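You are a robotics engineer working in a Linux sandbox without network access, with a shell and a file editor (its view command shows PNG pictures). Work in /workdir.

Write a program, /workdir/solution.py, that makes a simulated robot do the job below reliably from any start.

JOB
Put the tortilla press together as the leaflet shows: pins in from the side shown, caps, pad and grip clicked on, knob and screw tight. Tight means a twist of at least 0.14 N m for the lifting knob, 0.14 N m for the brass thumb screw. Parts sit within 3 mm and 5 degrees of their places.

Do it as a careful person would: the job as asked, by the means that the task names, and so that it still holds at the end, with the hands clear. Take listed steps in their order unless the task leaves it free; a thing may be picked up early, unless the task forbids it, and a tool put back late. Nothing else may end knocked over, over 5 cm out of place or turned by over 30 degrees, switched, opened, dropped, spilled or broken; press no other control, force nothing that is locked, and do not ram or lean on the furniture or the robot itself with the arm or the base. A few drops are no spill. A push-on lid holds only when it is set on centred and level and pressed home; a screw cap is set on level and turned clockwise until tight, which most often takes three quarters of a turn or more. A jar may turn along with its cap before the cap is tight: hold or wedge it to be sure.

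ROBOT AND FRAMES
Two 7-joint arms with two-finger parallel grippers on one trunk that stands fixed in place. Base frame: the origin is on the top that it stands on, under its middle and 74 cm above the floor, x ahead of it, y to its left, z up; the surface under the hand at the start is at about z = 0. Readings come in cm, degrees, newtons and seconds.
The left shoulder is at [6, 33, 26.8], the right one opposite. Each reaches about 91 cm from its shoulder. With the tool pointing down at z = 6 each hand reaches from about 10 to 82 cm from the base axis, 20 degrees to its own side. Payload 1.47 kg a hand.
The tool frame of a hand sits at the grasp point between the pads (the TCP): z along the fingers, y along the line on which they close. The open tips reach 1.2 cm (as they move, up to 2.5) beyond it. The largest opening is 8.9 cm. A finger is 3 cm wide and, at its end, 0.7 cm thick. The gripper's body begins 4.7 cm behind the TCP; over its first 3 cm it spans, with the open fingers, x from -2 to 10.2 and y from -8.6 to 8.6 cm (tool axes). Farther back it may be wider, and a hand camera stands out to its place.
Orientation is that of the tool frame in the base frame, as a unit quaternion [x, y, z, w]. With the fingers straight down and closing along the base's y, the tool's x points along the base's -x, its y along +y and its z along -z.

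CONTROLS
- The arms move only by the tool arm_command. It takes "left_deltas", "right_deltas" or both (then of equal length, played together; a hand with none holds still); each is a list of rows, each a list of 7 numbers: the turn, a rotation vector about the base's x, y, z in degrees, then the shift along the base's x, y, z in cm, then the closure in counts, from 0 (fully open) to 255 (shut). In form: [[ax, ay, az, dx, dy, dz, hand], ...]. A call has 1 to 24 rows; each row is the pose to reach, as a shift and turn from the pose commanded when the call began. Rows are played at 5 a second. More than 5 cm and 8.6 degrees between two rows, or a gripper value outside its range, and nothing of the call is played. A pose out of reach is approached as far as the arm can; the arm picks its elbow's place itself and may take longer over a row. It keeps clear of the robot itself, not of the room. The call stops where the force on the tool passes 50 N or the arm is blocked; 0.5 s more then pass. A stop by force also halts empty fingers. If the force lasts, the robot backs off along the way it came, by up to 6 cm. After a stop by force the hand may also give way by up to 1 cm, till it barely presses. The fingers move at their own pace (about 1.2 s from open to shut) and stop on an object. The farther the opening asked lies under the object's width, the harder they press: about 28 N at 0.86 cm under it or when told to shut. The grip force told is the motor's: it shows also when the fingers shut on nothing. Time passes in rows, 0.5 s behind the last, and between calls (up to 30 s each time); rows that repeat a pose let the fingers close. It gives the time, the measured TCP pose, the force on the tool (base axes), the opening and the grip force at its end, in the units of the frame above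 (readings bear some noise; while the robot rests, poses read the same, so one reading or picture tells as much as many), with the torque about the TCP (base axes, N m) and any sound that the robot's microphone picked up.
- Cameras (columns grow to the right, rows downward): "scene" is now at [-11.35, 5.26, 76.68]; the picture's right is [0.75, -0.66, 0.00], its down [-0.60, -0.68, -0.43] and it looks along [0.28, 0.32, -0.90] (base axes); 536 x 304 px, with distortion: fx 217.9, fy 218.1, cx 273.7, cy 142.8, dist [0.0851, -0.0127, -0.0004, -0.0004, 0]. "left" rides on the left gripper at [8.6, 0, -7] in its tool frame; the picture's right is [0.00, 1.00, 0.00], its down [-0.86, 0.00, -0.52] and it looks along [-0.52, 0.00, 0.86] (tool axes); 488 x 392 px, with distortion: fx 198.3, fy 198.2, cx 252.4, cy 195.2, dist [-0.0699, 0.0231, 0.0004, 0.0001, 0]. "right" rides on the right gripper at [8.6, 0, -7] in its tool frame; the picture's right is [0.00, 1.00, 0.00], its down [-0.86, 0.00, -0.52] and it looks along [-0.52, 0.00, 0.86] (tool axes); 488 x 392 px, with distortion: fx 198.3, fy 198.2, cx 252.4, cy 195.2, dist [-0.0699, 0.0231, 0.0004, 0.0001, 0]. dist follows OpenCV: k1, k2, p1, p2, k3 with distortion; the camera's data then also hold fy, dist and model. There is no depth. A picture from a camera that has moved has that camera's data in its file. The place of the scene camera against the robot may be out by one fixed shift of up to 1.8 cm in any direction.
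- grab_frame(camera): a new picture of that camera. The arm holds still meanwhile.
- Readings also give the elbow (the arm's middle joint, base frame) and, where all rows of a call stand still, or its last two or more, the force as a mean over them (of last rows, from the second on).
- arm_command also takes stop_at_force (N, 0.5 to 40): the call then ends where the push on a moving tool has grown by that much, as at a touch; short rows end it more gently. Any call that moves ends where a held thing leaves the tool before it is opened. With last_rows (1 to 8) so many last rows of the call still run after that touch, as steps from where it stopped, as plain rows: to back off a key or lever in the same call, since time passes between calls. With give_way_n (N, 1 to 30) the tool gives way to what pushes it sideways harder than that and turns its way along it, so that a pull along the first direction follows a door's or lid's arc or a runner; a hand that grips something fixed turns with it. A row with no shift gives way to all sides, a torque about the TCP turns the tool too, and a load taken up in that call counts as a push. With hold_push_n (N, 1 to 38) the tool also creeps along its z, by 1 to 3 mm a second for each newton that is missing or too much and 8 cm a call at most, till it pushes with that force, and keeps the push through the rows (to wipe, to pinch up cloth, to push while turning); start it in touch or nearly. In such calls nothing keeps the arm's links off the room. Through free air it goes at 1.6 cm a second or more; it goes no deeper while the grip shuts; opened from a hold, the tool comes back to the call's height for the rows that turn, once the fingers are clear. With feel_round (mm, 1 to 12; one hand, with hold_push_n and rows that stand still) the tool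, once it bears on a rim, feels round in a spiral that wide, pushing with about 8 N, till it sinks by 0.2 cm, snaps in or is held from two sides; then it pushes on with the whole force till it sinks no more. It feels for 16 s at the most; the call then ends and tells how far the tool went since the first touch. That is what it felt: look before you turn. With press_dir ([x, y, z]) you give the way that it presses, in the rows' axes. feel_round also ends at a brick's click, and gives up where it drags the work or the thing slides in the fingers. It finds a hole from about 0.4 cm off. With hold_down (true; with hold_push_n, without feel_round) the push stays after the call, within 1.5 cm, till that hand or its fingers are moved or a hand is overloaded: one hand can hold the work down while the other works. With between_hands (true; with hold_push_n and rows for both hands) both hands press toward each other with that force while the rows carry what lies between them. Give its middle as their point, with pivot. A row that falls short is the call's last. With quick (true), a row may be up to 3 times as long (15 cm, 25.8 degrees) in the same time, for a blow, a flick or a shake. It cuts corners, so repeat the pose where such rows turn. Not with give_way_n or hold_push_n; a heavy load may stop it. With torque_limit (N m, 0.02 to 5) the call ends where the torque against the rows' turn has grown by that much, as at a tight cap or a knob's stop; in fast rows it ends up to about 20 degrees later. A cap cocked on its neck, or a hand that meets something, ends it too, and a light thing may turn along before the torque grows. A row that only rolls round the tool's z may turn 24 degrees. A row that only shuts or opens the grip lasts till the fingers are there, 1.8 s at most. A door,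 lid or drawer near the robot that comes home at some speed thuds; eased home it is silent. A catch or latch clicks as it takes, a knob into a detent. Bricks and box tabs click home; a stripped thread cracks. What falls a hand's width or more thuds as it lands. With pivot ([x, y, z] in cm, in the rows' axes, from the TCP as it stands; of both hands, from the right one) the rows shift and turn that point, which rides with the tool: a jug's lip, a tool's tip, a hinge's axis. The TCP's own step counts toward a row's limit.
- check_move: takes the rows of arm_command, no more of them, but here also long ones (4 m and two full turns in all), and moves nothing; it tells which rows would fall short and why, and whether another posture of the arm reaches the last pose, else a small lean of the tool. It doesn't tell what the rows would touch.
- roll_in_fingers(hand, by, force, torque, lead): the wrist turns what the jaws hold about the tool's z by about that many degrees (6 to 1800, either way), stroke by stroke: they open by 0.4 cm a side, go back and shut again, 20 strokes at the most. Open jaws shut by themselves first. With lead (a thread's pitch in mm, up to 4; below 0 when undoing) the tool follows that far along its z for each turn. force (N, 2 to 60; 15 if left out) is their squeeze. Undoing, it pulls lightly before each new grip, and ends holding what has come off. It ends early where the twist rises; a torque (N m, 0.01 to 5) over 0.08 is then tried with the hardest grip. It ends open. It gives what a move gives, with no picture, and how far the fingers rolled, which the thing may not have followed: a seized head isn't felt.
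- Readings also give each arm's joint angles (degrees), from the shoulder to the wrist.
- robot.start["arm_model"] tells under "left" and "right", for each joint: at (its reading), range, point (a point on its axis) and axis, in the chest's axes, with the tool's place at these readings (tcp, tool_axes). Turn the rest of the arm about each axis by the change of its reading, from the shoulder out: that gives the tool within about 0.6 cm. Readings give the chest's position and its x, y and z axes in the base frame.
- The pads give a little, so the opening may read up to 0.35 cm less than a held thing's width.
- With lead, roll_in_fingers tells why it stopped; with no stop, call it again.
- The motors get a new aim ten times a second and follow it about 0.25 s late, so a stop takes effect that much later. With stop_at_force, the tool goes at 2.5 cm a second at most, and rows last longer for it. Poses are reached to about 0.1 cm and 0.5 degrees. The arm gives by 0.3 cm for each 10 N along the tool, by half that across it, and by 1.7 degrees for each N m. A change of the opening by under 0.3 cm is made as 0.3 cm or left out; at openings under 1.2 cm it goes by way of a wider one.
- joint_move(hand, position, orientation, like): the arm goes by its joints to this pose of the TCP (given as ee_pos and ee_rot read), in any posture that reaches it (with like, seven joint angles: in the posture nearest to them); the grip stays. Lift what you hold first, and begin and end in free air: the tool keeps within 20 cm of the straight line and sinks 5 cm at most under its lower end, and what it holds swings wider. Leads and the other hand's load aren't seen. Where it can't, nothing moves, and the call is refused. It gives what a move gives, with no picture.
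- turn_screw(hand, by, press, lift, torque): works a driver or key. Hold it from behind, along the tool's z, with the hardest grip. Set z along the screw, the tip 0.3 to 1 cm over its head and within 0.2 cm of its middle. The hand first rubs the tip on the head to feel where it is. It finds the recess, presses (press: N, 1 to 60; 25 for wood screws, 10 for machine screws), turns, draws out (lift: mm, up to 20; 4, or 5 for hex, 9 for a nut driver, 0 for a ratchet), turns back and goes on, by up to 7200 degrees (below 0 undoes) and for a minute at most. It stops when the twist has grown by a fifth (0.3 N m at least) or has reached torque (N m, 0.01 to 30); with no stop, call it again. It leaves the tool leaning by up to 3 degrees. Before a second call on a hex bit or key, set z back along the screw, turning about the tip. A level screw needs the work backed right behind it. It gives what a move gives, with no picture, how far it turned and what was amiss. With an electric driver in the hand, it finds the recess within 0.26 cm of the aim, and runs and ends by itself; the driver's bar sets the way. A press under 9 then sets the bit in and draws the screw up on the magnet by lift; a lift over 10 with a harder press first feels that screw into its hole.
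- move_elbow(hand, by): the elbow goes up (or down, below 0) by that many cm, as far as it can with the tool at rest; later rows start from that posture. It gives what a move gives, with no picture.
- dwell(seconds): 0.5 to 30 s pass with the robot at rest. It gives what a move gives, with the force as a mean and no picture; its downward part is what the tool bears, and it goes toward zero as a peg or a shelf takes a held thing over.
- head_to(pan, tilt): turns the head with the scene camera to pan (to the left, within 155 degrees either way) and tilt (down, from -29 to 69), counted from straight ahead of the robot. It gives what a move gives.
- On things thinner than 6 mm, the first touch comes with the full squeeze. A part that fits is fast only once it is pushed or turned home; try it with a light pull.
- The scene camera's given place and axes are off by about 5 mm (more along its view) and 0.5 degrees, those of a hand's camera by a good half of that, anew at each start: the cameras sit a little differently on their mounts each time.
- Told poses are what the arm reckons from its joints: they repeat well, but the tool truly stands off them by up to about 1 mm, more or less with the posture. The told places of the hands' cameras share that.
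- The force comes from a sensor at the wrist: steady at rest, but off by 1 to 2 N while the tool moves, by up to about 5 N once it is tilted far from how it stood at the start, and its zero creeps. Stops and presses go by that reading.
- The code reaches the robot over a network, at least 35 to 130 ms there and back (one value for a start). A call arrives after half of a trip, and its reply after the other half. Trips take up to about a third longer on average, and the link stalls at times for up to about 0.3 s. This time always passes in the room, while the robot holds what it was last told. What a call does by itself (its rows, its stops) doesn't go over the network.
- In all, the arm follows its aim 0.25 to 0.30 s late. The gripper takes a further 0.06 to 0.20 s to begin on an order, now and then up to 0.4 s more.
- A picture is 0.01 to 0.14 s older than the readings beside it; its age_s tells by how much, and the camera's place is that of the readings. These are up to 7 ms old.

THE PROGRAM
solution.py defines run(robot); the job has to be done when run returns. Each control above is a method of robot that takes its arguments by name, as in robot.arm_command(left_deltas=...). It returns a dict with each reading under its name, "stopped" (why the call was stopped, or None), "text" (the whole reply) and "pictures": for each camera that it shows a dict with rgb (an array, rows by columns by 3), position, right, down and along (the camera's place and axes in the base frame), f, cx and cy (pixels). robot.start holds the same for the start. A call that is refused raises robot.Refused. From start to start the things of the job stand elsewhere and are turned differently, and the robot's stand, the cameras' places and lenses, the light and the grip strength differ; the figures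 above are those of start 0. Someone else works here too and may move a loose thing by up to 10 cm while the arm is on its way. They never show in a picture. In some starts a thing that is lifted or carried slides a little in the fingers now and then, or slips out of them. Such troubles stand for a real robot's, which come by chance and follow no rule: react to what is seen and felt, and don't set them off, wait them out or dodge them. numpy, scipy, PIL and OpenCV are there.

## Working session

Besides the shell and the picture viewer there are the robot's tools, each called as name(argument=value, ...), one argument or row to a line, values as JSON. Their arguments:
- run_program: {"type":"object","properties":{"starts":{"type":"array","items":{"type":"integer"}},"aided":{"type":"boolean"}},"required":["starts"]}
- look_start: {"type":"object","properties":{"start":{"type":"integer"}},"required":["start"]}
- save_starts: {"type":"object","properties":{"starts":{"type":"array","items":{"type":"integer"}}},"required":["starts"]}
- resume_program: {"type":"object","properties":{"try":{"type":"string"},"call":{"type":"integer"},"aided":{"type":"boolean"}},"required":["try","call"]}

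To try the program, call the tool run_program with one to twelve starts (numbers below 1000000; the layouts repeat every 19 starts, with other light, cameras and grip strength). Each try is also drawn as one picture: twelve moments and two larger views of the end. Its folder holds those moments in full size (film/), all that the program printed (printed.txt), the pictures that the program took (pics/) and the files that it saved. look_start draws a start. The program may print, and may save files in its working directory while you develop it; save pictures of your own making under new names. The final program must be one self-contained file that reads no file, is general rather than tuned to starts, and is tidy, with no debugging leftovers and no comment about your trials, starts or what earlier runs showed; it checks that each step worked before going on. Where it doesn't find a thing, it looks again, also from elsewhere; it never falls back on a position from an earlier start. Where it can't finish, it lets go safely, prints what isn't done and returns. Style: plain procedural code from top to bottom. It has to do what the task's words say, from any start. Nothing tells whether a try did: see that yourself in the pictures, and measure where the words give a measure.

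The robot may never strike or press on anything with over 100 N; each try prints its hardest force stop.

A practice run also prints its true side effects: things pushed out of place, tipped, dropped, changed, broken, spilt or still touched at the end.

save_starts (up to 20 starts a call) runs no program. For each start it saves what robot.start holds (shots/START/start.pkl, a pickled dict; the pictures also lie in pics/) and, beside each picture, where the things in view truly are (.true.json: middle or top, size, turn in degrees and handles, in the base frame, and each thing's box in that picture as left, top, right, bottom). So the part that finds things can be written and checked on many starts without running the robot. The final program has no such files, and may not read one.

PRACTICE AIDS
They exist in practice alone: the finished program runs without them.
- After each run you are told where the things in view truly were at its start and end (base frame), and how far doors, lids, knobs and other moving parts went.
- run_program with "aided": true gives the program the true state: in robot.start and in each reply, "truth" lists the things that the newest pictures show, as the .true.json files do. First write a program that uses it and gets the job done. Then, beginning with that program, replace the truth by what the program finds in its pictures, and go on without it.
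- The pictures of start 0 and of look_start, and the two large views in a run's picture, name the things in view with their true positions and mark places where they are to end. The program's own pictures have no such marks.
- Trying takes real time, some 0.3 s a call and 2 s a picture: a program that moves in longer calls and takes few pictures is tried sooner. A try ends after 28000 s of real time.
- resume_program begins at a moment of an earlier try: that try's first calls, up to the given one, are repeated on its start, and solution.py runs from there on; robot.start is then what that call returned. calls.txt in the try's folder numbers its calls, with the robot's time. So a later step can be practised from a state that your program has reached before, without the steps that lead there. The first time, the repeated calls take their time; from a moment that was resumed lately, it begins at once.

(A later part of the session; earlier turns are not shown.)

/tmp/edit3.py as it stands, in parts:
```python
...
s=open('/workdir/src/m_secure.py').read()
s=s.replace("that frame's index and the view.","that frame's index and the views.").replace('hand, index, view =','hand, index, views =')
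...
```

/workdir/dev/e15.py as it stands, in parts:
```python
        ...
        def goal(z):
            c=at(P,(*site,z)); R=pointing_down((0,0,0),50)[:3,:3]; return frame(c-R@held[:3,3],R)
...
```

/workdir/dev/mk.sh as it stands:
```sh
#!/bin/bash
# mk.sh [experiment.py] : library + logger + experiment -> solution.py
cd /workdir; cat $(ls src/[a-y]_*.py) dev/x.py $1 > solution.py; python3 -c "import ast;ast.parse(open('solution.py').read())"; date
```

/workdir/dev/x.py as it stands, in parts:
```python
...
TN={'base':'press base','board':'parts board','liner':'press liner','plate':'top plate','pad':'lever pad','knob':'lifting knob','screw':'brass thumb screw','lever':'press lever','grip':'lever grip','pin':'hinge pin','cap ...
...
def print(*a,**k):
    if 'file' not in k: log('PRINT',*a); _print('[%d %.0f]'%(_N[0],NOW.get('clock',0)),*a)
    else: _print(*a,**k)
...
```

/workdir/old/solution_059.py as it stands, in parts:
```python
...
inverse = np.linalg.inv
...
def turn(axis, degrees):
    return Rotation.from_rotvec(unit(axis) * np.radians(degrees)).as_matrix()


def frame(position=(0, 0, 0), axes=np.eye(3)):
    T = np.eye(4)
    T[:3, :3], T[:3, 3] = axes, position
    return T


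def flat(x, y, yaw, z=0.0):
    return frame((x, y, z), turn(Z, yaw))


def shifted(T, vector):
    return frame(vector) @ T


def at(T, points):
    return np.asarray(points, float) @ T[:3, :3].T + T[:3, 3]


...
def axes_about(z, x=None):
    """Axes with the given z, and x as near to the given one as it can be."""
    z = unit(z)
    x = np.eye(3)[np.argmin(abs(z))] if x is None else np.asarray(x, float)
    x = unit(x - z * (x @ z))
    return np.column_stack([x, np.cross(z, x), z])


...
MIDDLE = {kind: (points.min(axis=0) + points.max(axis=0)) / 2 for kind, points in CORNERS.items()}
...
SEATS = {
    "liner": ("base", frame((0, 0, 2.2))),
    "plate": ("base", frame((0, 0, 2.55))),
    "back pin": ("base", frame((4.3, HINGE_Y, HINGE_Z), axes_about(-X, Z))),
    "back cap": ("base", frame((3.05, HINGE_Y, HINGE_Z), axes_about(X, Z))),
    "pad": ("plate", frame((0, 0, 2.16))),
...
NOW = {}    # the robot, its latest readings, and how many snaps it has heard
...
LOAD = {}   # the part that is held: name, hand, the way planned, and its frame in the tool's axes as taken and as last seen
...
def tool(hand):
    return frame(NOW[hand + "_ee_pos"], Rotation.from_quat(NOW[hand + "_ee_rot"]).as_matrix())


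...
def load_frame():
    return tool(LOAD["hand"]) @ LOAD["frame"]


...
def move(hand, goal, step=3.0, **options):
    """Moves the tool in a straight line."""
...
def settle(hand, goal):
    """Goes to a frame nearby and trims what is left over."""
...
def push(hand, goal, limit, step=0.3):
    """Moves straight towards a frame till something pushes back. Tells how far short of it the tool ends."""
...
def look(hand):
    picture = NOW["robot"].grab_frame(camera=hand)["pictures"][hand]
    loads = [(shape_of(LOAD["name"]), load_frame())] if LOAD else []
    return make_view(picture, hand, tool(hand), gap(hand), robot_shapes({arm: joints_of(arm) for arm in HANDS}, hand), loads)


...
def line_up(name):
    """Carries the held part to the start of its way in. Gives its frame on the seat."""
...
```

```bash
cd /workdir && for f in runs/05[0-8]*/log.txt runs/04[4-9]*/log.txt; do grep -A3 "closed on base" $f | grep -E "arm_c|push" | cut -c1-150 | sed "s|^|$(basename $(dirname $f)) |"; done | head -90
```

```text
054_start102   27   63.4     . arm_c l [26.33, 35.72, 3.81] F [ 3.   0.2 -7.6] gap 5.8   t=64.5
054_start102   28   64.5     . arm_c l [27.95, 38.62, 3.75] F [-5.6 -5.7 -4.1] gap 5.84   t=66.9
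054_start102   28   66.9     push left 0.48 lim 28 at [27.95 38.62  3.75]
054_start102   71  131.1     . arm_c l [27.84, 38.64, 3.69] F [ 1.7  0.1 -6. ] gap 5.8   t=132.2
054_start102   72  132.2     . arm_c l [27.83, 39.46, 3.69] F [-0.3 -5.1 -4.8] gap 5.8   t=133.6
054_start102   72  133.6     push left 0.23 lim 28 at [27.83 39.46  3.69]
054_start106   73  146.3     . arm_c l [28.23, 16.47, 3.39] F [ 1.3 -0.6 -4.8] gap 5.8   t=147.3
054_start106   74  147.3     . arm_c l [37.7, 15.39, 3.24] F [-3.9  0.1 -3. ] gap 5.8   t=151.9
054_start106   75  151.9     . arm_c l [39.58, 15.15, 3.22] F [-6.2 -0.4 -0.8] gap 5.8   t=153.5
054_start107   76  152.2     . arm_c l [31.54, 65.24, 3.39] F [-0.7  1.6 -3.7] gap 5.79   t=153.2
054_start107   77  153.2     . arm_c l [35.06, 68.77, 3.2] F [-6.4 -5.8  0.3] gap 5.79   t=156.5
054_start107   77  156.5     push left 0.69 lim 28 at [35.06 68.77  3.2 ]
054_start108   35   79.1     . arm_c l [41.92, 30.46, 3.44] F [ 3.1  0.7 -7.3] gap 5.8   t=80.1
054_start108   36   80.1     . arm_c l [45.71, 30.03, 3.3] F [-7.6 -2.   0. ] gap 5.8   t=82.7
054_start108   36   82.7     push left 0.50 lim 28 at [45.71 30.03  3.3 ]
054_start110   29   71.2     . arm_c l [39.71, 38.14, 3.43] F [ 1.5 -0.5 -5.4] gap 5.79   t=72.2
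054_start110   30   72.2     . arm_c l [44.13, 38.2, 3.29] F [-8.2  0.2  0.2] gap 5.79   t=75.0
054_start110   30   75.0     push left 0.55 lim 28 at [44.13 38.2   3.29]
054_start111   30   73.2     . arm_c l [40.11, 29.91, 3.5] F [ 3.8  0.7 -8.8] gap 5.8   t=74.2
054_start111   31   74.2     . arm_c l [43.02, 26.09, 3.37] F [-4.8 -0.5 -6.8] gap 5.8   t=77.2
054_start111   31   77.2     push left 0.46 lim 28 at [43.02 26.09  3.37]
054_start112   31   74.3     . arm_c l [33.39, 45.53, 3.4] F [ 2.9  0.  -7.6] gap 5.79   t=75.3
054_start112   32   75.3     . arm_c l [39.97, 49.72, 3.3] F [-4.9 -3.7 -4.8] gap 5.89   t=79.6
054_start112   32   79.6     push left 0.45 lim 28 at [39.97 49.72  3.3 ]
054_start113   34   76.6     . arm_c l [43.01, 30.59, 3.69] F [ 2.8  0.7 -8.2] gap 5.81   t=77.7
054_start113   35   77.7     . arm_c l [44.78, 31.47, 3.63] F [-7.7 -2.4 -2.3] gap 5.81   t=79.5
054_start113   35   79.5     push left 0.35 lim 28 at [44.78 31.47  3.63]
054_start115   34   74.5     . arm_c l [39.92, 27.71, 3.4] F [ 4.1  0.2 -8.3] gap 5.79   t=75.5
054_start115   35   75.5     . arm_c l [43.69, 26.12, 3.28] F [-3.6 -1.9 -2.6] gap 5.79   t=78.2
054_start115   35   78.2     push left 0.49 lim 28 at [43.69 26.12  3.28]
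054_start99   30   73.4     . arm_c l [27.91, 30.26, 3.72] F [ 0.5 -0.1 -6.4] gap 5.79   t=74.4
054_start99   31   74.4     . arm_c l [29.37, 29.15, 3.67] F [-6.1 -2.  -5. ] gap 5.79   t=76.3
054_start99   31   76.3     push left 0.43 lim 28 at [29.37 29.15  3.67]
057_start116   55  121.1     . arm_c l [42.49, 38.34, 3.29] F [-10.   -7.3   5.7] gap 5.79   t=125.8
057_start116   56  125.8     . arm_c l [44.68, 41.08, 3.27] F [-4.8 -3.5  0.7] gap 5.79   t=128.1
057_start116   56  128.1     push left 0.50 lim 28 at [44.68 41.08  3.27]
057_start118   31   77.2     . arm_c l [27.83, 30.21, 3.8] F [ 1.4  0.2 -9.5] gap 5.79   t=78.2
057_start118   32   78.2     . arm_c l [29.23, 29.04, 3.77] F [-4.9 -1.9 -8.4] gap 5.79   t=79.9
057_start118   32   79.9     push left 0.29 lim 28 at [29.23 29.04  3.77]
057_start121   32   78.3     . arm_c l [26.21, 35.84, 3.7] F [ 1.5 -0.3 -9.4] gap 5.8   t=79.3
057_start121   33   79.3     . arm_c l [27.88, 39.58, 3.68] F [-4.4 -5.7 -5.3] gap 5.88   t=82.0
057_start121   33   82.0     push left 0.34 lim 28 at [27.88 39.58  3.68]
057_start122   33   85.9     . arm_c l [31.82, 14.17, 3.5] F [ 3.  -0.7 -7. ] gap 5.79   t=86.9
057_start122   34   86.9     . arm_c l [40.31, 18.63, 3.35] F [-3.8 -3.1 -7. ] gap 5.95   t=91.6
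057_start122   35   91.6     . arm_c l [41.64, 19.22, 3.33] F [-5.1 -2.6 -7.6] gap 5.95   t=93.0
057_start124   59  121.1     . arm_c l [41.43, 32.69, 3.75] F [ 0.7  0.5 -6.8] gap 5.8   t=122.1
057_start124   60  122.1     . arm_c l [43.26, 37.87, 3.74] F [-3.9 -5.  -5. ] gap 5.8   t=125.4
057_start124   60  125.4     push left 0.14 lim 28 at [43.26 37.87  3.74]
057_start125   35   88.4     . arm_c l [35.08, 16.37, 3.44] F [ 3.4 -0.9 -8.7] gap 5.79   t=89.5
057_start125   36   89.5     . arm_c l [41.77, 15.5, 3.29] F [-6.2  0.4  0. ] gap 5.79   t=93.3
057_start125   36   93.3     push left 0.46 lim 28 at [41.77 15.5   3.29]
057_start126   29   77.1     . arm_c l [15.31, 49.93, 3.71] F [-0.4  2.2 -7.5] gap 5.8   t=78.2
057_start126   30   78.2     . arm_c l [16.4, 53.6, 3.69] F [-1.4 -6.9 -3.4] gap 5.8   t=80.8
057_start126   30   80.8     push left 0.53 lim 28 at [16.4  53.6   3.69]
057_start127   29   75.2     . arm_c l [41.85, 30.53, 3.46] F [ 2.  -1.3 -8.8] gap 5.81   t=76.2
057_start127   30   76.2     . arm_c l [45.63, 31.57, 3.29] F [-5.2 -1.3 -1.5] gap 5.81   t=78.8
057_start127   30   78.8     push left 0.45 lim 28 at [45.63 31.57  3.29]
058_start116   53  118.1     . arm_c l [36.99, 30.77, 3.39] F [ 4.   0.2 -6.9] gap 5.79   t=119.2
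058_start116   54  119.2     . arm_c l [42.52, 38.18, 3.28] F [-5.5 -4.6  0.3] gap 5.79   t=124.0
058_start116   55  124.0     . arm_c l [45.52, 41.9, 3.25] F [-6.1 -5.7  0.2] gap 5.79   t=126.8
058_start118   29   75.4     . arm_c l [27.93, 30.24, 3.8] F [ 3.5 -1.6 -8.4] gap 5.79   t=76.5
058_start118   30   76.5     . arm_c l [29.26, 29.15, 3.73] F [-2.9 -2.2 -8.7] gap 5.79   t=78.3
058_start118   30   78.3     push left 0.38 lim 28 at [29.26 29.15  3.73]
058_start121   32   79.2     . arm_c l [26.24, 35.76, 3.68] F [ 3.5  0.4 -9.5] gap 5.8   t=80.2
058_start121   33   80.2     . arm_c l [27.78, 39.57, 3.67] F [-4.8 -7.2 -3.7] gap 5.93   t=82.9
058_start121   33   82.9     push left 0.45 lim 28 at [27.78 39.57  3.67]
058_start122   86  171.0     . arm_c l [32.66, 17.77, 3.48] F [ 1.5 -1.7 -5.7] gap 5.79   t=172.2
058_start122   87  172.2     . arm_c l [37.22, 14.21, 3.31] F [-2.3  6.6 -4.3] gap 5.89   t=175.6
058_start122   87  175.6     push left 0.44 lim 28 at [37.22 14.21  3.31]
058_start124   28   74.7     . arm_c l [35.93, 24.15, 3.45] F [ 4.5 -0.6 -8.3] gap 5.8   t=75.7
058_start124   29   75.7     . arm_c l [37.44, 24.43, 3.33] F [-6.2 -0.4 -3.6] gap 5.8   t=77.6
058_start124   29   77.6     push left 0.56 lim 28 at [37.44 24.43  3.33]
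058_start125   32   85.9     . arm_c l [35.16, 16.46, 3.44] F [ 4.5 -2.  -5.8] gap 5.79   t=86.9
058_start125   33   86.9     . arm_c l [41.8, 15.44, 3.3] F [-5.1  1.1 -6.5] gap 5.79   t=90.8
058_start125   33   90.8     push left 0.50 lim 28 at [41.8  15.44  3.3 ]
058_start127   31   76.7     . arm_c l [41.83, 30.52, 3.45] F [ 4.2  0.2 -7.9] gap 5.81   t=77.7
058_start127   32   77.7     . arm_c l [45.6, 31.53, 3.3] F [-6.4 -2.4 -2.3] gap 5.81   t=80.2
058_start127   32   80.2     push left 0.51 lim 28 at [45.6  31.53  3.3 ]
044_start68   34   84.0     . arm_c l [35.19, 16.46, 3.53] F [ 4.  -1.4 -5.9] gap 5.8   t=85.1
044_start68   35   85.1     . arm_c l [41.81, 15.49, 3.26] F [-7.3  1.2 -2. ] gap 5.8   t=89.0
044_start68   35   89.0     push left 0.54 lim 28 at [41.81 15.49  3.26]
044_start69   33   76.4     . arm_c l [15.29, 49.93, 3.75] F [ 0.5  1.8 -7.3] gap 5.8   t=77.4
044_start69   34   77.4     . arm_c l [16.29, 53.46, 3.73] F [-1.6 -5.5 -5.7] gap 5.8   t=80.0
044_start69   34   80.0     push left 0.52 lim 28 at [16.29 53.46  3.73]
044_start74   27   68.7     . arm_c l [33.55, 45.64, 3.47] F [ 1.  -0.2 -5.6] gap 5.8   t=69.7
044_start74   28   69.7     . arm_c l [42.08, 46.88, 3.28] F [-6.7 -1.  -4.6] gap 5.8   t=74.3
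044_start74   28   74.3     push left 0.50 lim 28 at [42.08 46.88  3.28]
044_start75   57  116.3     . arm_c l [42.9, 30.58, 3.74] F [-0.8 -1.1 -6.9] gap 5.8   t=117.4
044_start75   58  117.4     . arm_c l [44.67, 31.35, 3.69] F [-6.  -1.7 -5.1] gap 5.8   t=119.3
044_start75   58  119.3     push left 0.36 lim 28 at [44.67 31.35  3.69]
```

```bash
cd /workdir
cat > dev/e71.py <<'E'

# thread engagement: offsets, tilts and a pull test
import zlib
for _k in ('back pin','back cap','pad','knob'): SEATS.pop(_k)
class _End(BaseException): pass
_deliver0=deliver
def _true(n):
    t=[t for t in NOW.get('truth') or [] if t['name']==TN[n]]
    return t[0] if t else None
def deliver(name):
    if name!='screw': return _deliver0(name)
    hand=LOAD['hand']; goal=line_up(name)
    def pose(back,offset=(0,0),tilt=0):
        level=axes_about(goal[:3,2],goal[:3,0])
        return shifted(goal,level@[*offset,back])@frame((0,0,0),turn(X,tilt))@inverse(LOAD['frame'])
    F=lambda:np.array(NOW[hand+'_force'])
    def tr():
        look(hand); s,p=_true('screw'),_true('plate')
        if not s or not p: return 'no truth'
        P=flat(0,0,p['yaw']); d=np.array(s['centre'])-np.array(p['centre'])
        return 'screw-seat %s tilt %s plate z %.2f tilt %s'%(P[:3,:3].T@d-[5,-2.2-MIDDLE['plate'][1],0],s.get('tilt'),p['centre'][2],p.get('tilt'))
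    plans=[[((.45,0),0),((0,.3),0),((-.2,0),0),((0,0),0)],[((0,-.4),0),((-.3,0),0),((0,.2),0),((0,0),0)],[((0,0),20),((0,0),14),((0,0),8),((0,0),0)]]
    for offset,tilt in plans[_M[0]]:
        settle(hand,pose(1.7,offset,tilt)); f0=F()
        left=push(hand,pose(.85,offset,tilt),4,.15); f1=F(); z1=at(inverse(goal),load_frame()[:3,3])
        move(hand,shifted(frame(load_frame()[:3,3])@flat(0,0,-40)@frame(-load_frame()[:3,3])@tool(hand),-0.08*Z)); f2=F(); t2=tr(); low=tool(hand)
        move(hand,shifted(low,.3*Z)); f3=F()
        move(hand,shifted(low,.6*Z)); f4=F(); t4=tr()
        move(hand,shifted(low,.08*Z)); f5=F()
        move(hand,frame(load_frame()[:3,3])@flat(0,0,60)@frame(-load_frame()[:3,3])@tool(hand)); 
        move(hand,shifted(tool(hand),.6*Z),.3); f6=F()
        print('off',offset,'tilt',tilt,'left %.2f'%left,'z %.2f'%z1[2],'Fz free %.1f in %.1f turned %.1f pull.3 %.1f pull.6 %.1f back %.1f undone %.1f'%tuple(f[2] for f in (f0,f1,f2,f3,f4,f5,f6)),'|',t2,'|',t4[-22:])
        if f6[2]<f0[2]-1.5: print('still engaged'); move(hand,shifted(tool(hand),-.6*Z),.3); break
    raise _End()
_M=[0]
_run1=run
def run(robot):
    _M[0]=zlib.crc32(robot.start['pictures']['left']['rgb'].tobytes())%3
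    try: _run1(robot)
    except _End: print('end')
E
dev/mk.sh dev/e71.py
```

```text
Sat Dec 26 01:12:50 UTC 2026
```

run_program(
  starts=[128,129,130,131,132,133,136,137],
  aided=true,
)

```text
start 128: the program ran to its end; ended at 238 s after 144 calls; force stops 0; side effects: press screw is still touched; picture: runs/061_start128/film.png
truly, at the start (base frame, cm): press base middle [20.2, 59.0, 2.4], turned -74.0 degrees; press liner middle [42.7, 83.2, 1.2], turned -99.0 degrees; top plate middle [15.3, 83.5, 1.6], turned 125.0 degrees; press lever middle [33.7, 41.9, 3.3], turned -86.0 degrees; hinge pin middle [24.2, 31.9, 2.1], turned -176.0 degrees; hinge pin middle [29.2, 32.2, 2.1], turned -176.0 degrees; pin cap middle [24.8, 24.9, 1.6], turned -176.0 degrees; pin cap middle [29.8, 25.2, 1.6], turned -176.0 degrees; lever pad middle [9.1, 18.3, 0.7], turned -137.0 degrees; lifting knob middle [40.4, 66.7, 1.5], turned 74.0 degrees; brass thumb screw middle [16.7, 29.5, 1.3], turned 176.0 degrees; lever grip middle [41.1, 35.7, 1.9], turned -86.0 degrees; cheese cube middle [42.0, 11.3, 1.7], turned -82.0 degrees; cheese cube middle [35.5, 11.3, 1.7], turned -90.0 degrees; sausage slice middle [42.0, 17.3, 1.5], turned -82.0 degrees; skewer leaflet middle [63.4, -7.0, 13.3], turned -90.0 degrees
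truly, at the end (base frame, cm): press base middle [20.2, 59.0, 2.4], turned -74.0 degrees; press liner middle [20.7, 57.5, 3.4], turned -74.0 degrees; top plate middle [21.6, 59.5, 4.0], turned -74.0 degrees; press lever middle [33.7, 41.9, 3.3], turned -86.0 degrees; hinge pin middle [24.2, 31.9, 2.1], turned -176.0 degrees; hinge pin middle [29.2, 32.2, 2.1], turned -176.0 degrees; pin cap middle [24.8, 24.9, 1.6], turned -176.0 degrees; pin cap middle [29.8, 25.2, 1.6], turned -176.0 degrees; lever pad middle [9.1, 18.3, 0.7], turned -137.0 degrees; lifting knob middle [40.4, 66.7, 1.5], turned 74.0 degrees; brass thumb screw middle [19.5, 53.7, 6.2], turned -64.0 degrees; lever grip middle [41.1, 35.7, 1.9], turned -86.0 degrees; rubber pad middle [19.8, 78.9, 0.1], turned -104.0 degrees; parts board middle [35.5, 34.5, 2.6], turned -86.0 degrees; narrow tasting plate middle [39.0, -26.2, 0.4], turned -90.0 degrees; sausage slice middle [29.0, 17.3, 1.5], turned -98.0 degrees
[110 195] off (0, -0.4) tilt 0 left 0.16 z 1.01 Fz free -0.9 in -0.2 turned 3.3 pull.3 -0.5 pull.6 -0.6 back -0.7 undone -1.2 | screw-seat [0.11 0.46 1.7 ] tilt 0 plate z 4.00 tilt 0 |  0 plate z 4.00 tilt 0
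[121 209] off (-0.3, 0) tilt 0 left 0.15 z 1.01 Fz free -1.0 in -0.2 turned 3.2 pull.3 -0.6 pull.6 -0.6 back -0.4 undone -1.3 | screw-seat [ 0.28 -0.01  1.7 ] tilt 0 plate z 4.00 tilt 0 |  1 plate z 4.00 tilt 0
[132 223] off (0, 0.2) tilt 0 left 0.17 z 1.03 Fz free -0.9 in 0.1 turned 1.1 pull.3 -0.5 pull.6 -0.6 back -0.7 undone -1.0 | screw-seat [ 0.01 -0.03  1.6 ] tilt 1 plate z 4.00 tilt 0 |  1 plate z 4.00 tilt 0
[144 238] off (0, 0) tilt 0 left 0.06 z 0.82 Fz free -1.0 in -1.0 turned 0.1 pull.3 -3.8 pull.6 -3.8 back -2.4 undone -1.2 | screw-seat [0.03 0.07 1.4 ] tilt 0 plate z 4.00 tilt 0 |  2 plate z 4.30 tilt 2
[144 238] cpu 39
[144 238] end

start 129: the program ran to its end; ended at 248 s after 144 calls; force stops 0; side effects: press screw is still touched; picture: runs/061_start129/film.png
truly, at the start (base frame, cm): press base middle [29.9, 38.1, 2.4], turned -90.0 degrees; press liner middle [42.4, 63.9, 1.2], turned 92.0 degrees; top plate middle [12.9, 56.8, 1.6], turned -88.0 degrees; press lever middle [26.7, 21.3, 3.3], turned -90.0 degrees; hinge pin middle [16.6, 11.9, 2.1], turned -180.0 degrees; hinge pin middle [21.6, 11.9, 2.1], turned -180.0 degrees; pin cap middle [16.6, 4.9, 1.6], turned 180.0 degrees; pin cap middle [21.6, 4.9, 1.6], turned 180.0 degrees; lever pad middle [47.6, 19.4, 0.7], turned 162.0 degrees; lifting knob middle [48.8, 12.7, 1.5], turned -91.0 degrees; brass thumb screw middle [50.6, 1.1, 1.3], turned -56.0 degrees; lever grip middle [33.7, 14.6, 1.9], turned -90.0 degrees; sausage slice middle [42.0, -2.7, 1.5], turned -82.0 degrees; sausage slice middle [35.5, -2.7, 1.5], turned -90.0 degrees; sausage slice middle [29.0, -2.7, 1.5], turned -98.0 degrees; cheese cube middle [42.0, -8.7, 1.7], turned -82.0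 degrees
truly, at the end (base frame, cm): press base middle [33.9, 38.1, 2.4], turned -90.0 degrees; press liner middle [34.0, 36.6, 3.4], turned -91.0 degrees; top plate middle [35.4, 37.9, 4.0], turned -88.0 degrees; press lever middle [26.7, 21.3, 3.3], turned -90.0 degrees; hinge pin middle [16.6, 11.9, 2.1], turned -180.0 degrees; hinge pin middle [21.6, 11.9, 2.1], turned -180.0 degrees; pin cap middle [16.6, 4.9, 1.6], turned 180.0 degrees; pin cap middle [21.6, 4.9, 1.6], turned 180.0 degrees; lever pad middle [47.6, 19.4, 0.7], turned 162.0 degrees; lifting knob middle [48.8, 12.7, 1.5], turned -91.0 degrees; brass thumb screw middle [31.9, 32.8, 5.6], turned -5.0 degrees; lever grip middle [33.7, 14.6, 1.9], turned -90.0 degrees; parts board middle [28.0, 13.8, 2.6], turned -90.0 degrees; rubber pad middle [20.8, 58.4, 0.1], turned -73.0 degrees; press leaflet middle [62.3, 41.8, 13.3], turned -89.0 degrees; skewer leaflet middle [63.4, -27.0, 13.3], turned -90.0 degrees
[122 219] off (0, 0) tilt 20 left 0.05 z 0.89 Fz free -0.6 in -0.1 turned 0.4 pull.3 -0.7 pull.6 -0.5 back -0.5 undone -0.9 | screw-seat [ 0.4 -0.2  1.4] tilt 19 plate z 4.00 tilt 0 | 19 plate z 4.00 tilt 0
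[132 232] off (0, 0) tilt 14 left 0.02 z 0.86 Fz free -0.5 in -0.1 turned 2.7 pull.3 -0.6 pull.6 -0.6 back -0.5 undone -0.8 | screw-seat [ 0.2 -0.1  1.4] tilt 14 plate z 4.00 tilt 0 | 14 plate z 4.00 tilt 0
[143 246] off (0, 0) tilt 8 left 0.13 z 0.96 Fz free -0.4 in 2.2 turned 0.1 pull.3 -0.7 pull.6 -0.7 back 0.3 undone -3.4 | screw-seat [ 0.13 -0.1   1.4 ] tilt 7 plate z 4.00 tilt 0 |  7 plate z 4.00 tilt 0
[143 246] still engaged
[144 248] cpu 46
[144 248] end

start 130: the program ran to its end; ended at 270 s after 163 calls; force stops 0; side effects: press screw is still touched; picture: runs/061_start130/film.png
truly, at the start (base frame, cm): press base middle [30.6, 27.9, 2.4], turned -79.0 degrees; press liner middle [31.2, 50.7, 1.3], turned 178.0 degrees; top plate middle [8.9, 49.6, 1.6], turned -101.0 degrees; press lever middle [32.3, 12.4, 3.3], turned -89.0 degrees; hinge pin middle [22.3, 2.9, 2.1], turned -179.0 degrees; hinge pin middle [27.3, 3.0, 2.1], turned -179.0 degrees; pin cap middle [22.5, -4.1, 1.6], turned -179.0 degrees; pin cap middle [27.5, -4.1, 1.6], turned -179.0 degrees; lever pad middle [38.5, -2.3, 1.5], turned 97.0 degrees; lifting knob middle [11.4, 16.2, 1.5], turned 61.0 degrees; brass thumb screw middle [43.5, -4.8, 2.1], turned -160.0 degrees; lever grip middle [39.4, 5.9, 1.9], turned -89.0 degrees; parts board middle [33.7, 4.9, 2.6], turned -89.0 degrees; press leaflet middle [60.9, 30.8, 13.3], turned -89.0 degrees; sausage slice middle [42.0, -12.7, 1.5], turned -82.0 degrees; sausage slice middle [35.5, -12.7, 1.5], turned -90.0 degrees
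truly, at the end (base frame, cm): press base middle [32.7, 28.6, 2.4], turned -86.0 degrees; press liner middle [32.9, 27.0, 3.4], turned -86.0 degrees; top plate middle [34.0, 28.7, 4.0], turned -85.0 degrees; press lever middle [32.3, 12.4, 3.3], turned -89.0 degrees; hinge pin middle [22.3, 2.9, 2.1], turned -179.0 degrees; hinge pin middle [27.3, 3.0, 2.1], turned -179.0 degrees; pin cap middle [22.5, -4.1, 1.6], turned -179.0 degrees; pin cap middle [27.5, -4.1, 1.6], turned -179.0 degrees; lever pad middle [38.5, -2.3, 1.5], turned 97.0 degrees; lifting knob middle [11.4, 16.2, 1.5], turned 61.0 degrees; brass thumb screw middle [30.8, 23.4, 6.3], turned 152.0 degrees; lever grip middle [39.4, 5.9, 1.9], turned -89.0 degrees; parts board middle [33.7, 4.9, 2.6], turned -89.0 degrees; press leaflet middle [60.9, 30.8, 13.3], turned -89.0 degrees; rubber pad middle [17.4, 50.5, 0.1], turned -100.0 degrees; skewer leaflet middle [63.4, -37.0, 13.3], turned -90.0 degrees
[131 229] off (0.45, 0) tilt 0 left 0.23 z 1.08 Fz free -0.5 in 0.5 turned 2.7 pull.3 -0.8 pull.6 -0.4 back -0.6 undone -0.4 | screw-seat [ 0.03 -0.37  1.7 ] tilt 1 plate z 4.00 tilt 0 |  1 plate z 4.00 tilt 0
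[142 243] off (0, 0.3) tilt 0 left 0.24 z 1.09 Fz free -1.1 in 0.3 turned 2.5 pull.3 -0.8 pull.6 -0.8 back -0.6 undone -0.7 | screw-seat [0.36 0.01 1.7 ] tilt 1 plate z 4.00 tilt 0 |  1 plate z 4.00 tilt 0
[153 257] off (-0.2, 0) tilt 0 left 0.20 z 1.05 Fz free -0.7 in 0.2 turned -0.7 pull.3 -0.6 pull.6 -0.8 back -0.5 undone -0.8 | screw-seat [-0.01 -0.05  1.6 ] tilt 0 plate z 4.00 tilt 0 |  0 plate z 4.00 tilt 0
[163 270] off (0, 0) tilt 0 left 0.04 z 0.81 Fz free -0.7 in -0.7 turned -0.3 pull.3 -5.4 pull.6 -5.8 back -5.5 undone -0.9 | screw-seat [-0.05 -0.06  1.4 ] tilt 0 plate z 4.00 tilt 0 |  0 plate z 4.50 tilt 0
[163 270] cpu 46
[163 270] end

start 131: the program ran to its end; ended at 271 s after 160 calls; force stops 0; side effects: press screw is still touched; picture: runs/061_start131/film.png
truly, at the start (base frame, cm): press base middle [24.0, 48.0, 2.4], turned -104.0 degrees; press liner middle [42.7, 70.6, 1.2], turned -97.0 degrees; top plate middle [21.3, 73.4, 1.6], turned 12.0 degrees; press lever middle [34.7, 32.0, 3.3], turned -94.0 degrees; hinge pin middle [24.0, 23.3, 2.1], turned 176.0 degrees; hinge pin middle [28.9, 23.0, 2.1], turned 176.0 degrees; pin cap middle [23.6, 16.3, 1.6], turned 176.0 degrees; pin cap middle [28.6, 15.9, 1.6], turned 176.0 degrees; lever pad middle [14.8, 29.5, 0.7], turned -68.0 degrees; lifting knob middle [7.2, 17.1, 1.5], turned 71.0 degrees; brass thumb screw middle [50.5, 20.7, 0.9], turned 67.0 degrees; lever grip middle [41.2, 24.9, 1.9], turned -94.0 degrees; sausage slice middle [35.5, 7.3, 1.5], turned -90.0 degrees; sausage slice middle [42.0, 7.3, 1.5], turned -82.0 degrees; cheese cube middle [35.5, 1.3, 1.7], turned -90.0 degrees; cheese cube middle [42.0, 1.3, 1.7], turned -82.0 degrees
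truly, at the end (base frame, cm): press base middle [31.9, 49.1, 2.4], turned -102.0 degrees; press liner middle [31.7, 47.6, 3.4], turned -102.0 degrees; top plate middle [33.2, 48.7, 4.0], turned -101.0 degrees; press lever middle [34.7, 32.0, 3.3], turned -94.0 degrees; hinge pin middle [24.0, 23.3, 2.1], turned 176.0 degrees; hinge pin middle [28.9, 23.0, 2.1], turned 176.0 degrees; pin cap middle [23.6, 16.3, 1.6], turned 176.0 degrees; pin cap middle [28.6, 15.9, 1.6], turned 176.0 degrees; lever pad middle [14.8, 29.5, 0.7], turned -68.0 degrees; lifting knob middle [7.2, 17.1, 1.5], turned 71.0 degrees; brass thumb screw middle [28.8, 44.6, 6.4], turned -135.0 degrees; lever grip middle [41.2, 24.9, 1.9], turned -94.0 degrees; parts board middle [35.5, 24.4, 2.6], turned -94.0 degrees; rubber pad middle [22.3, 68.4, 0.1], turned -93.0 degrees; press leaflet middle [63.4, 47.5, 13.3], turned -90.0 degrees; sausage slice middle [29.0, 7.3, 1.5], turned -98.0 degrees
[124 222] off (0, 0) tilt 20 left 0.10 z 0.85 Fz free 0.2 in 0.5 turned 1.4 pull.3 0.0 pull.6 -0.1 back 0.1 undone -0.3 | screw-seat [ 0.22 -0.2   1.4 ] tilt 21 plate z 4.00 tilt 0 | 21 plate z 4.00 tilt 0
[136 240] off (0, 0) tilt 14 left 0.21 z 1.05 Fz free 0.0 in 0.9 turned 4.2 pull.3 0.2 pull.6 0.4 back 0.3 undone -0.2 | screw-seat [ 0.13 -0.22  1.6 ] tilt 15 plate z 4.00 tilt 0 | 15 plate z 4.00 tilt 0
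[147 255] off (0, 0) tilt 8 left 0.14 z 0.98 Fz free 0.0 in 0.6 turned 1.1 pull.3 0.3 pull.6 0.1 back 4.1 undone -0.2 | screw-seat [ 0.   -0.02  1.5 ] tilt 6 plate z 4.00 tilt 0 |  6 plate z 4.00 tilt 0
[160 271] off (0, 0) tilt 0 left 0.18 z 1.03 Fz free -0.1 in 1.0 turned 4.8 pull.3 0.1 pull.6 0.2 back 0.5 undone -0.4 | screw-seat [-0.14  0.16  1.7 ] tilt 2 plate z 4.00 tilt 0 |  2 plate z 4.00 tilt 0
[160 271] cpu 45
[160 271] end

start 132: the program ran to its end; ended at 264 s after 157 calls; force stops 0; side effects: press screw is still touched; picture: runs/061_start132/film.png
truly, at the start (base frame, cm): press base middle [33.9, 28.7, 2.4], turned -78.0 degrees; press liner middle [40.9, 53.4, 1.2], turned -90.0 degrees; top plate middle [20.0, 51.2, 1.6], turned -88.0 degrees; press lever middle [35.0, 11.0, 3.3], turned -88.0 degrees; hinge pin middle [25.2, 1.2, 2.1], turned -178.0 degrees; hinge pin middle [30.2, 1.4, 2.1], turned -178.0 degrees; pin cap middle [25.6, -5.8, 1.6], turned -178.0 degrees; pin cap middle [30.6, -5.6, 1.6], turned -178.0 degrees; lever pad middle [4.5, 6.5, 0.7], turned 77.0 degrees; lifting knob middle [44.7, -3.9, 2.3], turned 128.0 degrees; brass thumb screw middle [17.8, 9.9, 1.3], turned -14.0 degrees; lever grip middle [42.2, 4.6, 1.9], turned -88.0 degrees; rubber pad middle [22.5, 47.9, 0.1], turned -99.0 degrees; press leaflet middle [63.4, 27.5, 13.3], turned -90.0 degrees; sausage slice middle [42.0, -12.7, 1.5], turned -82.0 degrees; parts board middle [36.6, 3.5, 2.6], turned -88.0 degrees
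truly, at the end (base frame, cm): press base middle [35.3, 29.6, 2.4], turned -78.0 degrees; press liner middle [35.6, 28.3, 3.4], turned -78.0 degrees; top plate middle [36.8, 30.0, 4.0], turned -77.0 degrees; press lever middle [35.0, 11.0, 3.3], turned -88.0 degrees; hinge pin middle [25.2, 1.2, 2.1], turned -178.0 degrees; hinge pin middle [30.2, 1.4, 2.1], turned -178.0 degrees; pin cap middle [25.6, -5.8, 1.6], turned -178.0 degrees; pin cap middle [30.6, -5.6, 1.6], turned -178.0 degrees; lever pad middle [4.5, 6.5, 0.7], turned 77.0 degrees; lifting knob middle [44.7, -3.9, 2.3], turned 128.0 degrees; brass thumb screw middle [34.3, 24.3, 6.2], turned 65.0 degrees; lever grip middle [42.2, 4.6, 1.9], turned -88.0 degrees; parts board middle [36.6, 3.5, 2.6], turned -88.0 degrees; rubber pad middle [22.5, 47.9, 0.1], turned -99.0 degrees; press leaflet middle [63.4, 27.5, 13.3], turned -90.0 degrees; skewer leaflet middle [63.4, -37.0, 13.3], turned -90.0 degrees
[123 219] off (0, -0.4) tilt 0 left 0.18 z 1.03 Fz free -0.9 in 0.1 turned 2.4 pull.3 -0.8 pull.6 -0.6 back -0.8 undone -0.6 | screw-seat [ 0.45 -0.02  1.7 ] tilt 0 plate z 4.00 tilt 0 |  0 plate z 4.00 tilt 0
[134 233] off (-0.3, 0) tilt 0 left 0.18 z 1.03 Fz free -0.6 in 0.3 turned 2.4 pull.3 -0.9 pull.6 -1.0 back -0.5 undone -0.7 | screw-seat [-0.1  -0.21  1.7 ] tilt 0 plate z 4.00 tilt 0 |  0 plate z 4.00 tilt 0
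[147 250] off (0, 0.2) tilt 0 left 0.21 z 1.05 Fz free -1.0 in 0.4 turned 2.5 pull.3 -0.9 pull.6 -0.6 back -0.6 undone -0.9 | screw-seat [-0.14  0.11  1.7 ] tilt 0 plate z 4.00 tilt 0 |  0 plate z 4.00 tilt 0
[157 264] off (0, 0) tilt 0 left 0.05 z 0.84 Fz free -0.4 in -0.4 turned -0.6 pull.3 -5.0 pull.6 -5.1 back -3.5 undone -0.4 | screw-seat [0.06 0.06 1.4 ] tilt 0 plate z 4.00 tilt 0 |  1 plate z 4.50 tilt 1
[157 264] cpu 45
[157 264] end

start 133: the program ran to its end; ended at 261 s after 164 calls; force stops 0; side effects: press screw is still touched; picture: runs/061_start133/film.png
truly, at the start (base frame, cm): press base middle [36.5, 37.1, 2.4], turned -92.0 degrees; press liner middle [38.5, 61.9, 1.2], turned -91.0 degrees; top plate middle [8.0, 56.4, 1.6], turned -99.0 degrees; press lever middle [25.1, 21.9, 3.3], turned -96.0 degrees; hinge pin middle [14.0, 13.7, 2.1], turned 174.0 degrees; hinge pin middle [19.0, 13.2, 2.1], turned 174.0 degrees; pin cap middle [13.4, 6.6, 1.6], turned 174.0 degrees; pin cap middle [18.4, 6.1, 1.6], turned 174.0 degrees; lever pad middle [51.8, 4.6, 0.7], turned -106.0 degrees; lifting knob middle [46.7, 9.8, 1.5], turned -9.0 degrees; brass thumb screw middle [23.5, 9.1, 2.1], turned 122.0 degrees; lever grip middle [31.4, 14.6, 1.9], turned -96.0 degrees; sausage slice middle [42.0, -2.7, 1.5], turned -82.0 degrees; cheese cube middle [42.0, -8.7, 1.7], turned -82.0 degrees; sausage slice middle [35.5, -2.7, 1.5], turned -90.0 degrees; cheese cube middle [35.5, -8.7, 1.7], turned -90.0 degrees
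truly, at the end (base frame, cm): press base middle [36.5, 37.1, 2.4], turned -92.0 degrees; press liner middle [36.4, 35.6, 3.4], turned -92.0 degrees; top plate middle [37.9, 36.8, 4.0], turned -90.0 degrees; press lever middle [25.1, 21.9, 3.3], turned -96.0 degrees; hinge pin middle [14.0, 13.7, 2.1], turned 174.0 degrees; hinge pin middle [19.0, 13.2, 2.1], turned 174.0 degrees; pin cap middle [13.4, 6.6, 1.6], turned 174.0 degrees; pin cap middle [18.4, 6.1, 1.6], turned 174.0 degrees; lever pad middle [51.8, 4.6, 0.7], turned -106.0 degrees; lifting knob middle [46.7, 9.8, 1.5], turned -9.0 degrees; brass thumb screw middle [34.1, 32.0, 6.2], turned 115.0 degrees; lever grip middle [31.4, 14.6, 1.9], turned -96.0 degrees; parts board middle [25.6, 14.4, 2.6], turned -96.0 degrees; press leaflet middle [62.8, 40.2, 13.3], turned -90.0 degrees; rubber pad middle [14.8, 52.5, 0.1], turned -111.0 degrees; skewer leaflet middle [63.4, -27.0, 13.3], turned -90.0 degrees
[90 159] screw: the screw has slipped out of the fingers
[131 221] off (0, 0) tilt 20 left 0.08 z 0.92 Fz free -1.4 in 0.4 turned -0.9 pull.3 -1.2 pull.6 -1.7 back -0.8 undone -1.1 | screw-seat [ 0.33 -0.02  1.4 ] tilt 19 plate z 4.00 tilt 0 | 19 plate z 4.00 tilt 0
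[142 234] off (0, 0) tilt 14 left 0.15 z 0.99 Fz free -0.8 in 0.0 turned 2.7 pull.3 -1.0 pull.6 -1.1 back -0.9 undone -0.7 | screw-seat [ 0.17 -0.02  1.6 ] tilt 13 plate z 4.00 tilt 0 | 13 plate z 4.00 tilt 0
[152 246] off (0, 0) tilt 8 left 0.09 z 0.92 Fz free -1.1 in -1.9 turned -1.0 pull.3 -1.3 pull.6 -1.3 back -0.5 undone -1.3 | screw-seat [-0.03 -0.02  1.6 ] tilt 7 plate z 4.00 tilt 0 |  7 plate z 4.00 tilt 0
[164 261] off (0, 0) tilt 0 left 0.21 z 1.06 Fz free -0.9 in 0.0 turned 2.8 pull.3 -1.0 pull.6 -1.2 back -0.8 undone -0.7 | screw-seat [-0.3 -0.1  1.7] tilt 2 plate z 4.00 tilt 0 |  1 plate z 4.00 tilt 0
[164 261] cpu 45
[164 261] end

start 136: the program ran to its end; ended at 231 s after 138 calls; force stops 0; side effects: press screw is still touched; picture: runs/061_start136/film.png
truly, at the start (base frame, cm): press base middle [31.9, 35.1, 2.4], turned -92.0 degrees; press liner middle [36.9, 62.3, 1.2], turned -12.0 degrees; top plate middle [8.8, 59.1, 1.6], turned 179.0 degrees; press lever middle [35.2, 21.0, 3.3], turned -93.0 degrees; hinge pin middle [24.6, 12.1, 2.1], turned 177.0 degrees; hinge pin middle [29.6, 11.9, 2.1], turned 177.0 degrees; pin cap middle [24.4, 5.0, 1.6], turned 177.0 degrees; pin cap middle [29.4, 4.8, 1.6], turned 177.0 degrees; lever pad middle [13.6, 4.2, 0.7], turned -77.0 degrees; lifting knob middle [48.3, 28.8, 1.5], turned 11.0 degrees; brass thumb screw middle [16.2, 12.5, 1.3], turned 133.0 degrees; lever grip middle [41.8, 14.0, 1.9], turned -93.0 degrees; rubber pad middle [16.8, 55.7, 0.1], turned -101.0 degrees; sausage slice middle [35.5, -2.7, 1.5], turned -90.0 degrees; sausage slice middle [42.0, -2.7, 1.5], turned -82.0 degrees; parts board middle [36.1, 13.4, 2.6], turned -93.0 degrees
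truly, at the end (base frame, cm): press base middle [31.9, 35.1, 2.4], turned -92.0 degrees; press liner middle [32.0, 33.7, 3.4], turned -92.0 degrees; top plate middle [33.4, 35.0, 4.0], turned -91.0 degrees; press lever middle [35.2, 21.0, 3.3], turned -93.0 degrees; hinge pin middle [24.6, 12.1, 2.1], turned 177.0 degrees; hinge pin middle [29.6, 11.9, 2.1], turned 177.0 degrees; pin cap middle [24.4, 5.0, 1.6], turned 177.0 degrees; pin cap middle [29.4, 4.8, 1.6], turned 177.0 degrees; lever pad middle [13.6, 4.2, 0.7], turned -77.0 degrees; lifting knob middle [48.3, 28.8, 1.5], turned 11.0 degrees; brass thumb screw middle [29.7, 30.1, 6.2], turned 160.0 degrees; lever grip middle [41.8, 14.0, 1.9], turned -93.0 degrees; parts board middle [36.1, 13.4, 2.6], turned -93.0 degrees; rubber pad middle [16.8, 55.7, 0.1], turned -101.0 degrees; press leaflet middle [63.4, 37.5, 13.3], turned -90.0 degrees; sausage slice middle [29.0, -2.7, 1.5], turned -98.0 degrees
[106 190] off (0, -0.4) tilt 0 left 0.33 z 1.17 Fz free -0.4 in 3.8 turned 4.8 pull.3 2.5 pull.6 -0.6 back -0.6 undone -0.5 | screw-seat [-0.05 -0.43  1.7 ] tilt 1 plate z 4.00 tilt 0 |  0 plate z 4.00 tilt 0
[116 203] off (-0.3, 0) tilt 0 left 0.32 z 1.16 Fz free -0.4 in 3.0 turned 3.3 pull.3 0.8 pull.6 -0.6 back -0.4 undone -0.2 | screw-seat [-0.37  0.05  1.7 ] tilt 0 plate z 4.00 tilt 0 |  0 plate z 4.00 tilt 0
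[126 217] off (0, 0.2) tilt 0 left 0.33 z 1.17 Fz free -0.3 in 3.0 turned 4.3 pull.3 1.2 pull.6 -0.5 back -0.4 undone -0.4 | screw-seat [0.02 0.27 1.7 ] tilt 0 plate z 4.00 tilt 0 |  0 plate z 4.00 tilt 0
[138 231] off (0, 0) tilt 0 left 0.04 z 0.87 Fz free -0.7 in 0.2 turned 2.4 pull.3 -3.1 pull.6 -3.9 back -2.9 undone -0.7 | screw-seat [-0.07  0.06  1.4 ] tilt 0 plate z 4.00 tilt 0 |  3 plate z 4.30 tilt 3
[138 231] cpu 42
[138 231] end

start 137: the program ran to its end; ended at 274 s after 163 calls; force stops 0; side effects: press screw is still touched; picture: runs/061_start137/film.png
truly, at the start (base frame, cm): press base middle [37.0, 27.6, 2.4], turned 74.0 degrees; press liner middle [45.0, 50.4, 1.2], turned 90.0 degrees; top plate middle [23.3, 52.1, 1.6], turned 134.0 degrees; press lever middle [31.7, 11.8, 3.3], turned -92.0 degrees; hinge pin middle [21.2, 2.9, 2.1], turned 178.0 degrees; hinge pin middle [26.2, 2.7, 2.1], turned 178.0 degrees; pin cap middle [21.0, -4.2, 1.6], turned 178.0 degrees; pin cap middle [26.0, -4.4, 1.6], turned 178.0 degrees; lever pad middle [36.4, -4.2, 1.5], turned -50.0 degrees; lifting knob middle [12.1, 0.8, 1.5], turned -12.0 degrees; brass thumb screw middle [51.4, -8.2, 1.3], turned -174.0 degrees; lever grip middle [38.4, 4.9, 1.9], turned -92.0 degrees; parts board middle [32.7, 4.3, 2.6], turned -92.0 degrees; sausage slice middle [42.0, -12.7, 1.5], turned -82.0 degrees; sausage slice middle [35.5, -12.7, 1.5], turned -90.0 degrees; press leaflet middle [63.2, 26.2, 13.3], turned -90.0 degrees
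truly, at the end (base frame, cm): press base middle [38.5, 27.3, 2.4], turned 80.0 degrees; press liner middle [38.8, 28.6, 3.4], turned 79.0 degrees; top plate middle [37.3, 27.6, 4.0], turned 80.0 degrees; press lever middle [31.7, 11.8, 3.3], turned -92.0 degrees; hinge pin middle [21.2, 2.9, 2.1], turned 178.0 degrees; hinge pin middle [26.2, 2.7, 2.1], turned 178.0 degrees; pin cap middle [21.0, -4.2, 1.6], turned 178.0 degrees; pin cap middle [26.0, -4.4, 1.6], turned 178.0 degrees; lever pad middle [36.4, -4.2, 1.5], turned -50.0 degrees; lifting knob middle [12.1, 0.8, 1.5], turned -12.0 degrees; brass thumb screw middle [41.7, 31.9, 6.3], turned -115.0 degrees; lever grip middle [38.4, 4.9, 1.9], turned -92.0 degrees; press leaflet middle [63.2, 26.2, 13.3], turned -90.0 degrees; rubber pad middle [25.1, 48.8, 0.1], turned -87.0 degrees; parts board middle [32.7, 4.3, 2.6], turned -92.0 degrees; skewer leaflet middle [63.4, -37.0, 13.3], turned -90.0 degrees
[131 234] off (0, -0.4) tilt 0 left 0.25 z 1.09 Fz free -0.3 in 0.8 turned 4.3 pull.3 -0.5 pull.6 -0.4 back -0.4 undone -0.4 | screw-seat [0.38 0.28 1.7 ] tilt 0 plate z 4.00 tilt 0 |  0 plate z 4.00 tilt 0
[142 248] off (-0.3, 0) tilt 0 left 0.25 z 1.09 Fz free -0.5 in 0.5 turned 2.9 pull.3 -0.3 pull.6 -0.5 back -0.3 undone -0.4 | screw-seat [ 0.17 -0.27  1.7 ] tilt 0 plate z 4.00 tilt 0 |  0 plate z 4.00 tilt 0
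[153 261] off (0, 0.2) tilt 0 left 0.23 z 1.07 Fz free -0.5 in 0.6 turned 2.6 pull.3 -0.5 pull.6 -0.4 back -0.3 undone -0.6 | screw-seat [-0.07 -0.11  1.7 ] tilt 0 plate z 4.00 tilt 0 |  0 plate z 4.00 tilt 0
[163 274] off (0, 0) tilt 0 left 0.09 z 0.77 Fz free -0.5 in 0.2 turned 0.4 pull.3 -4.5 pull.6 -5.0 back -2.9 undone -0.6 | screw-seat [-0.08 -0.01  1.4 ] tilt 0 plate z 4.00 tilt 0 |  2 plate z 4.30 tilt 2
[163 274] cpu 46
[163 274] end
```

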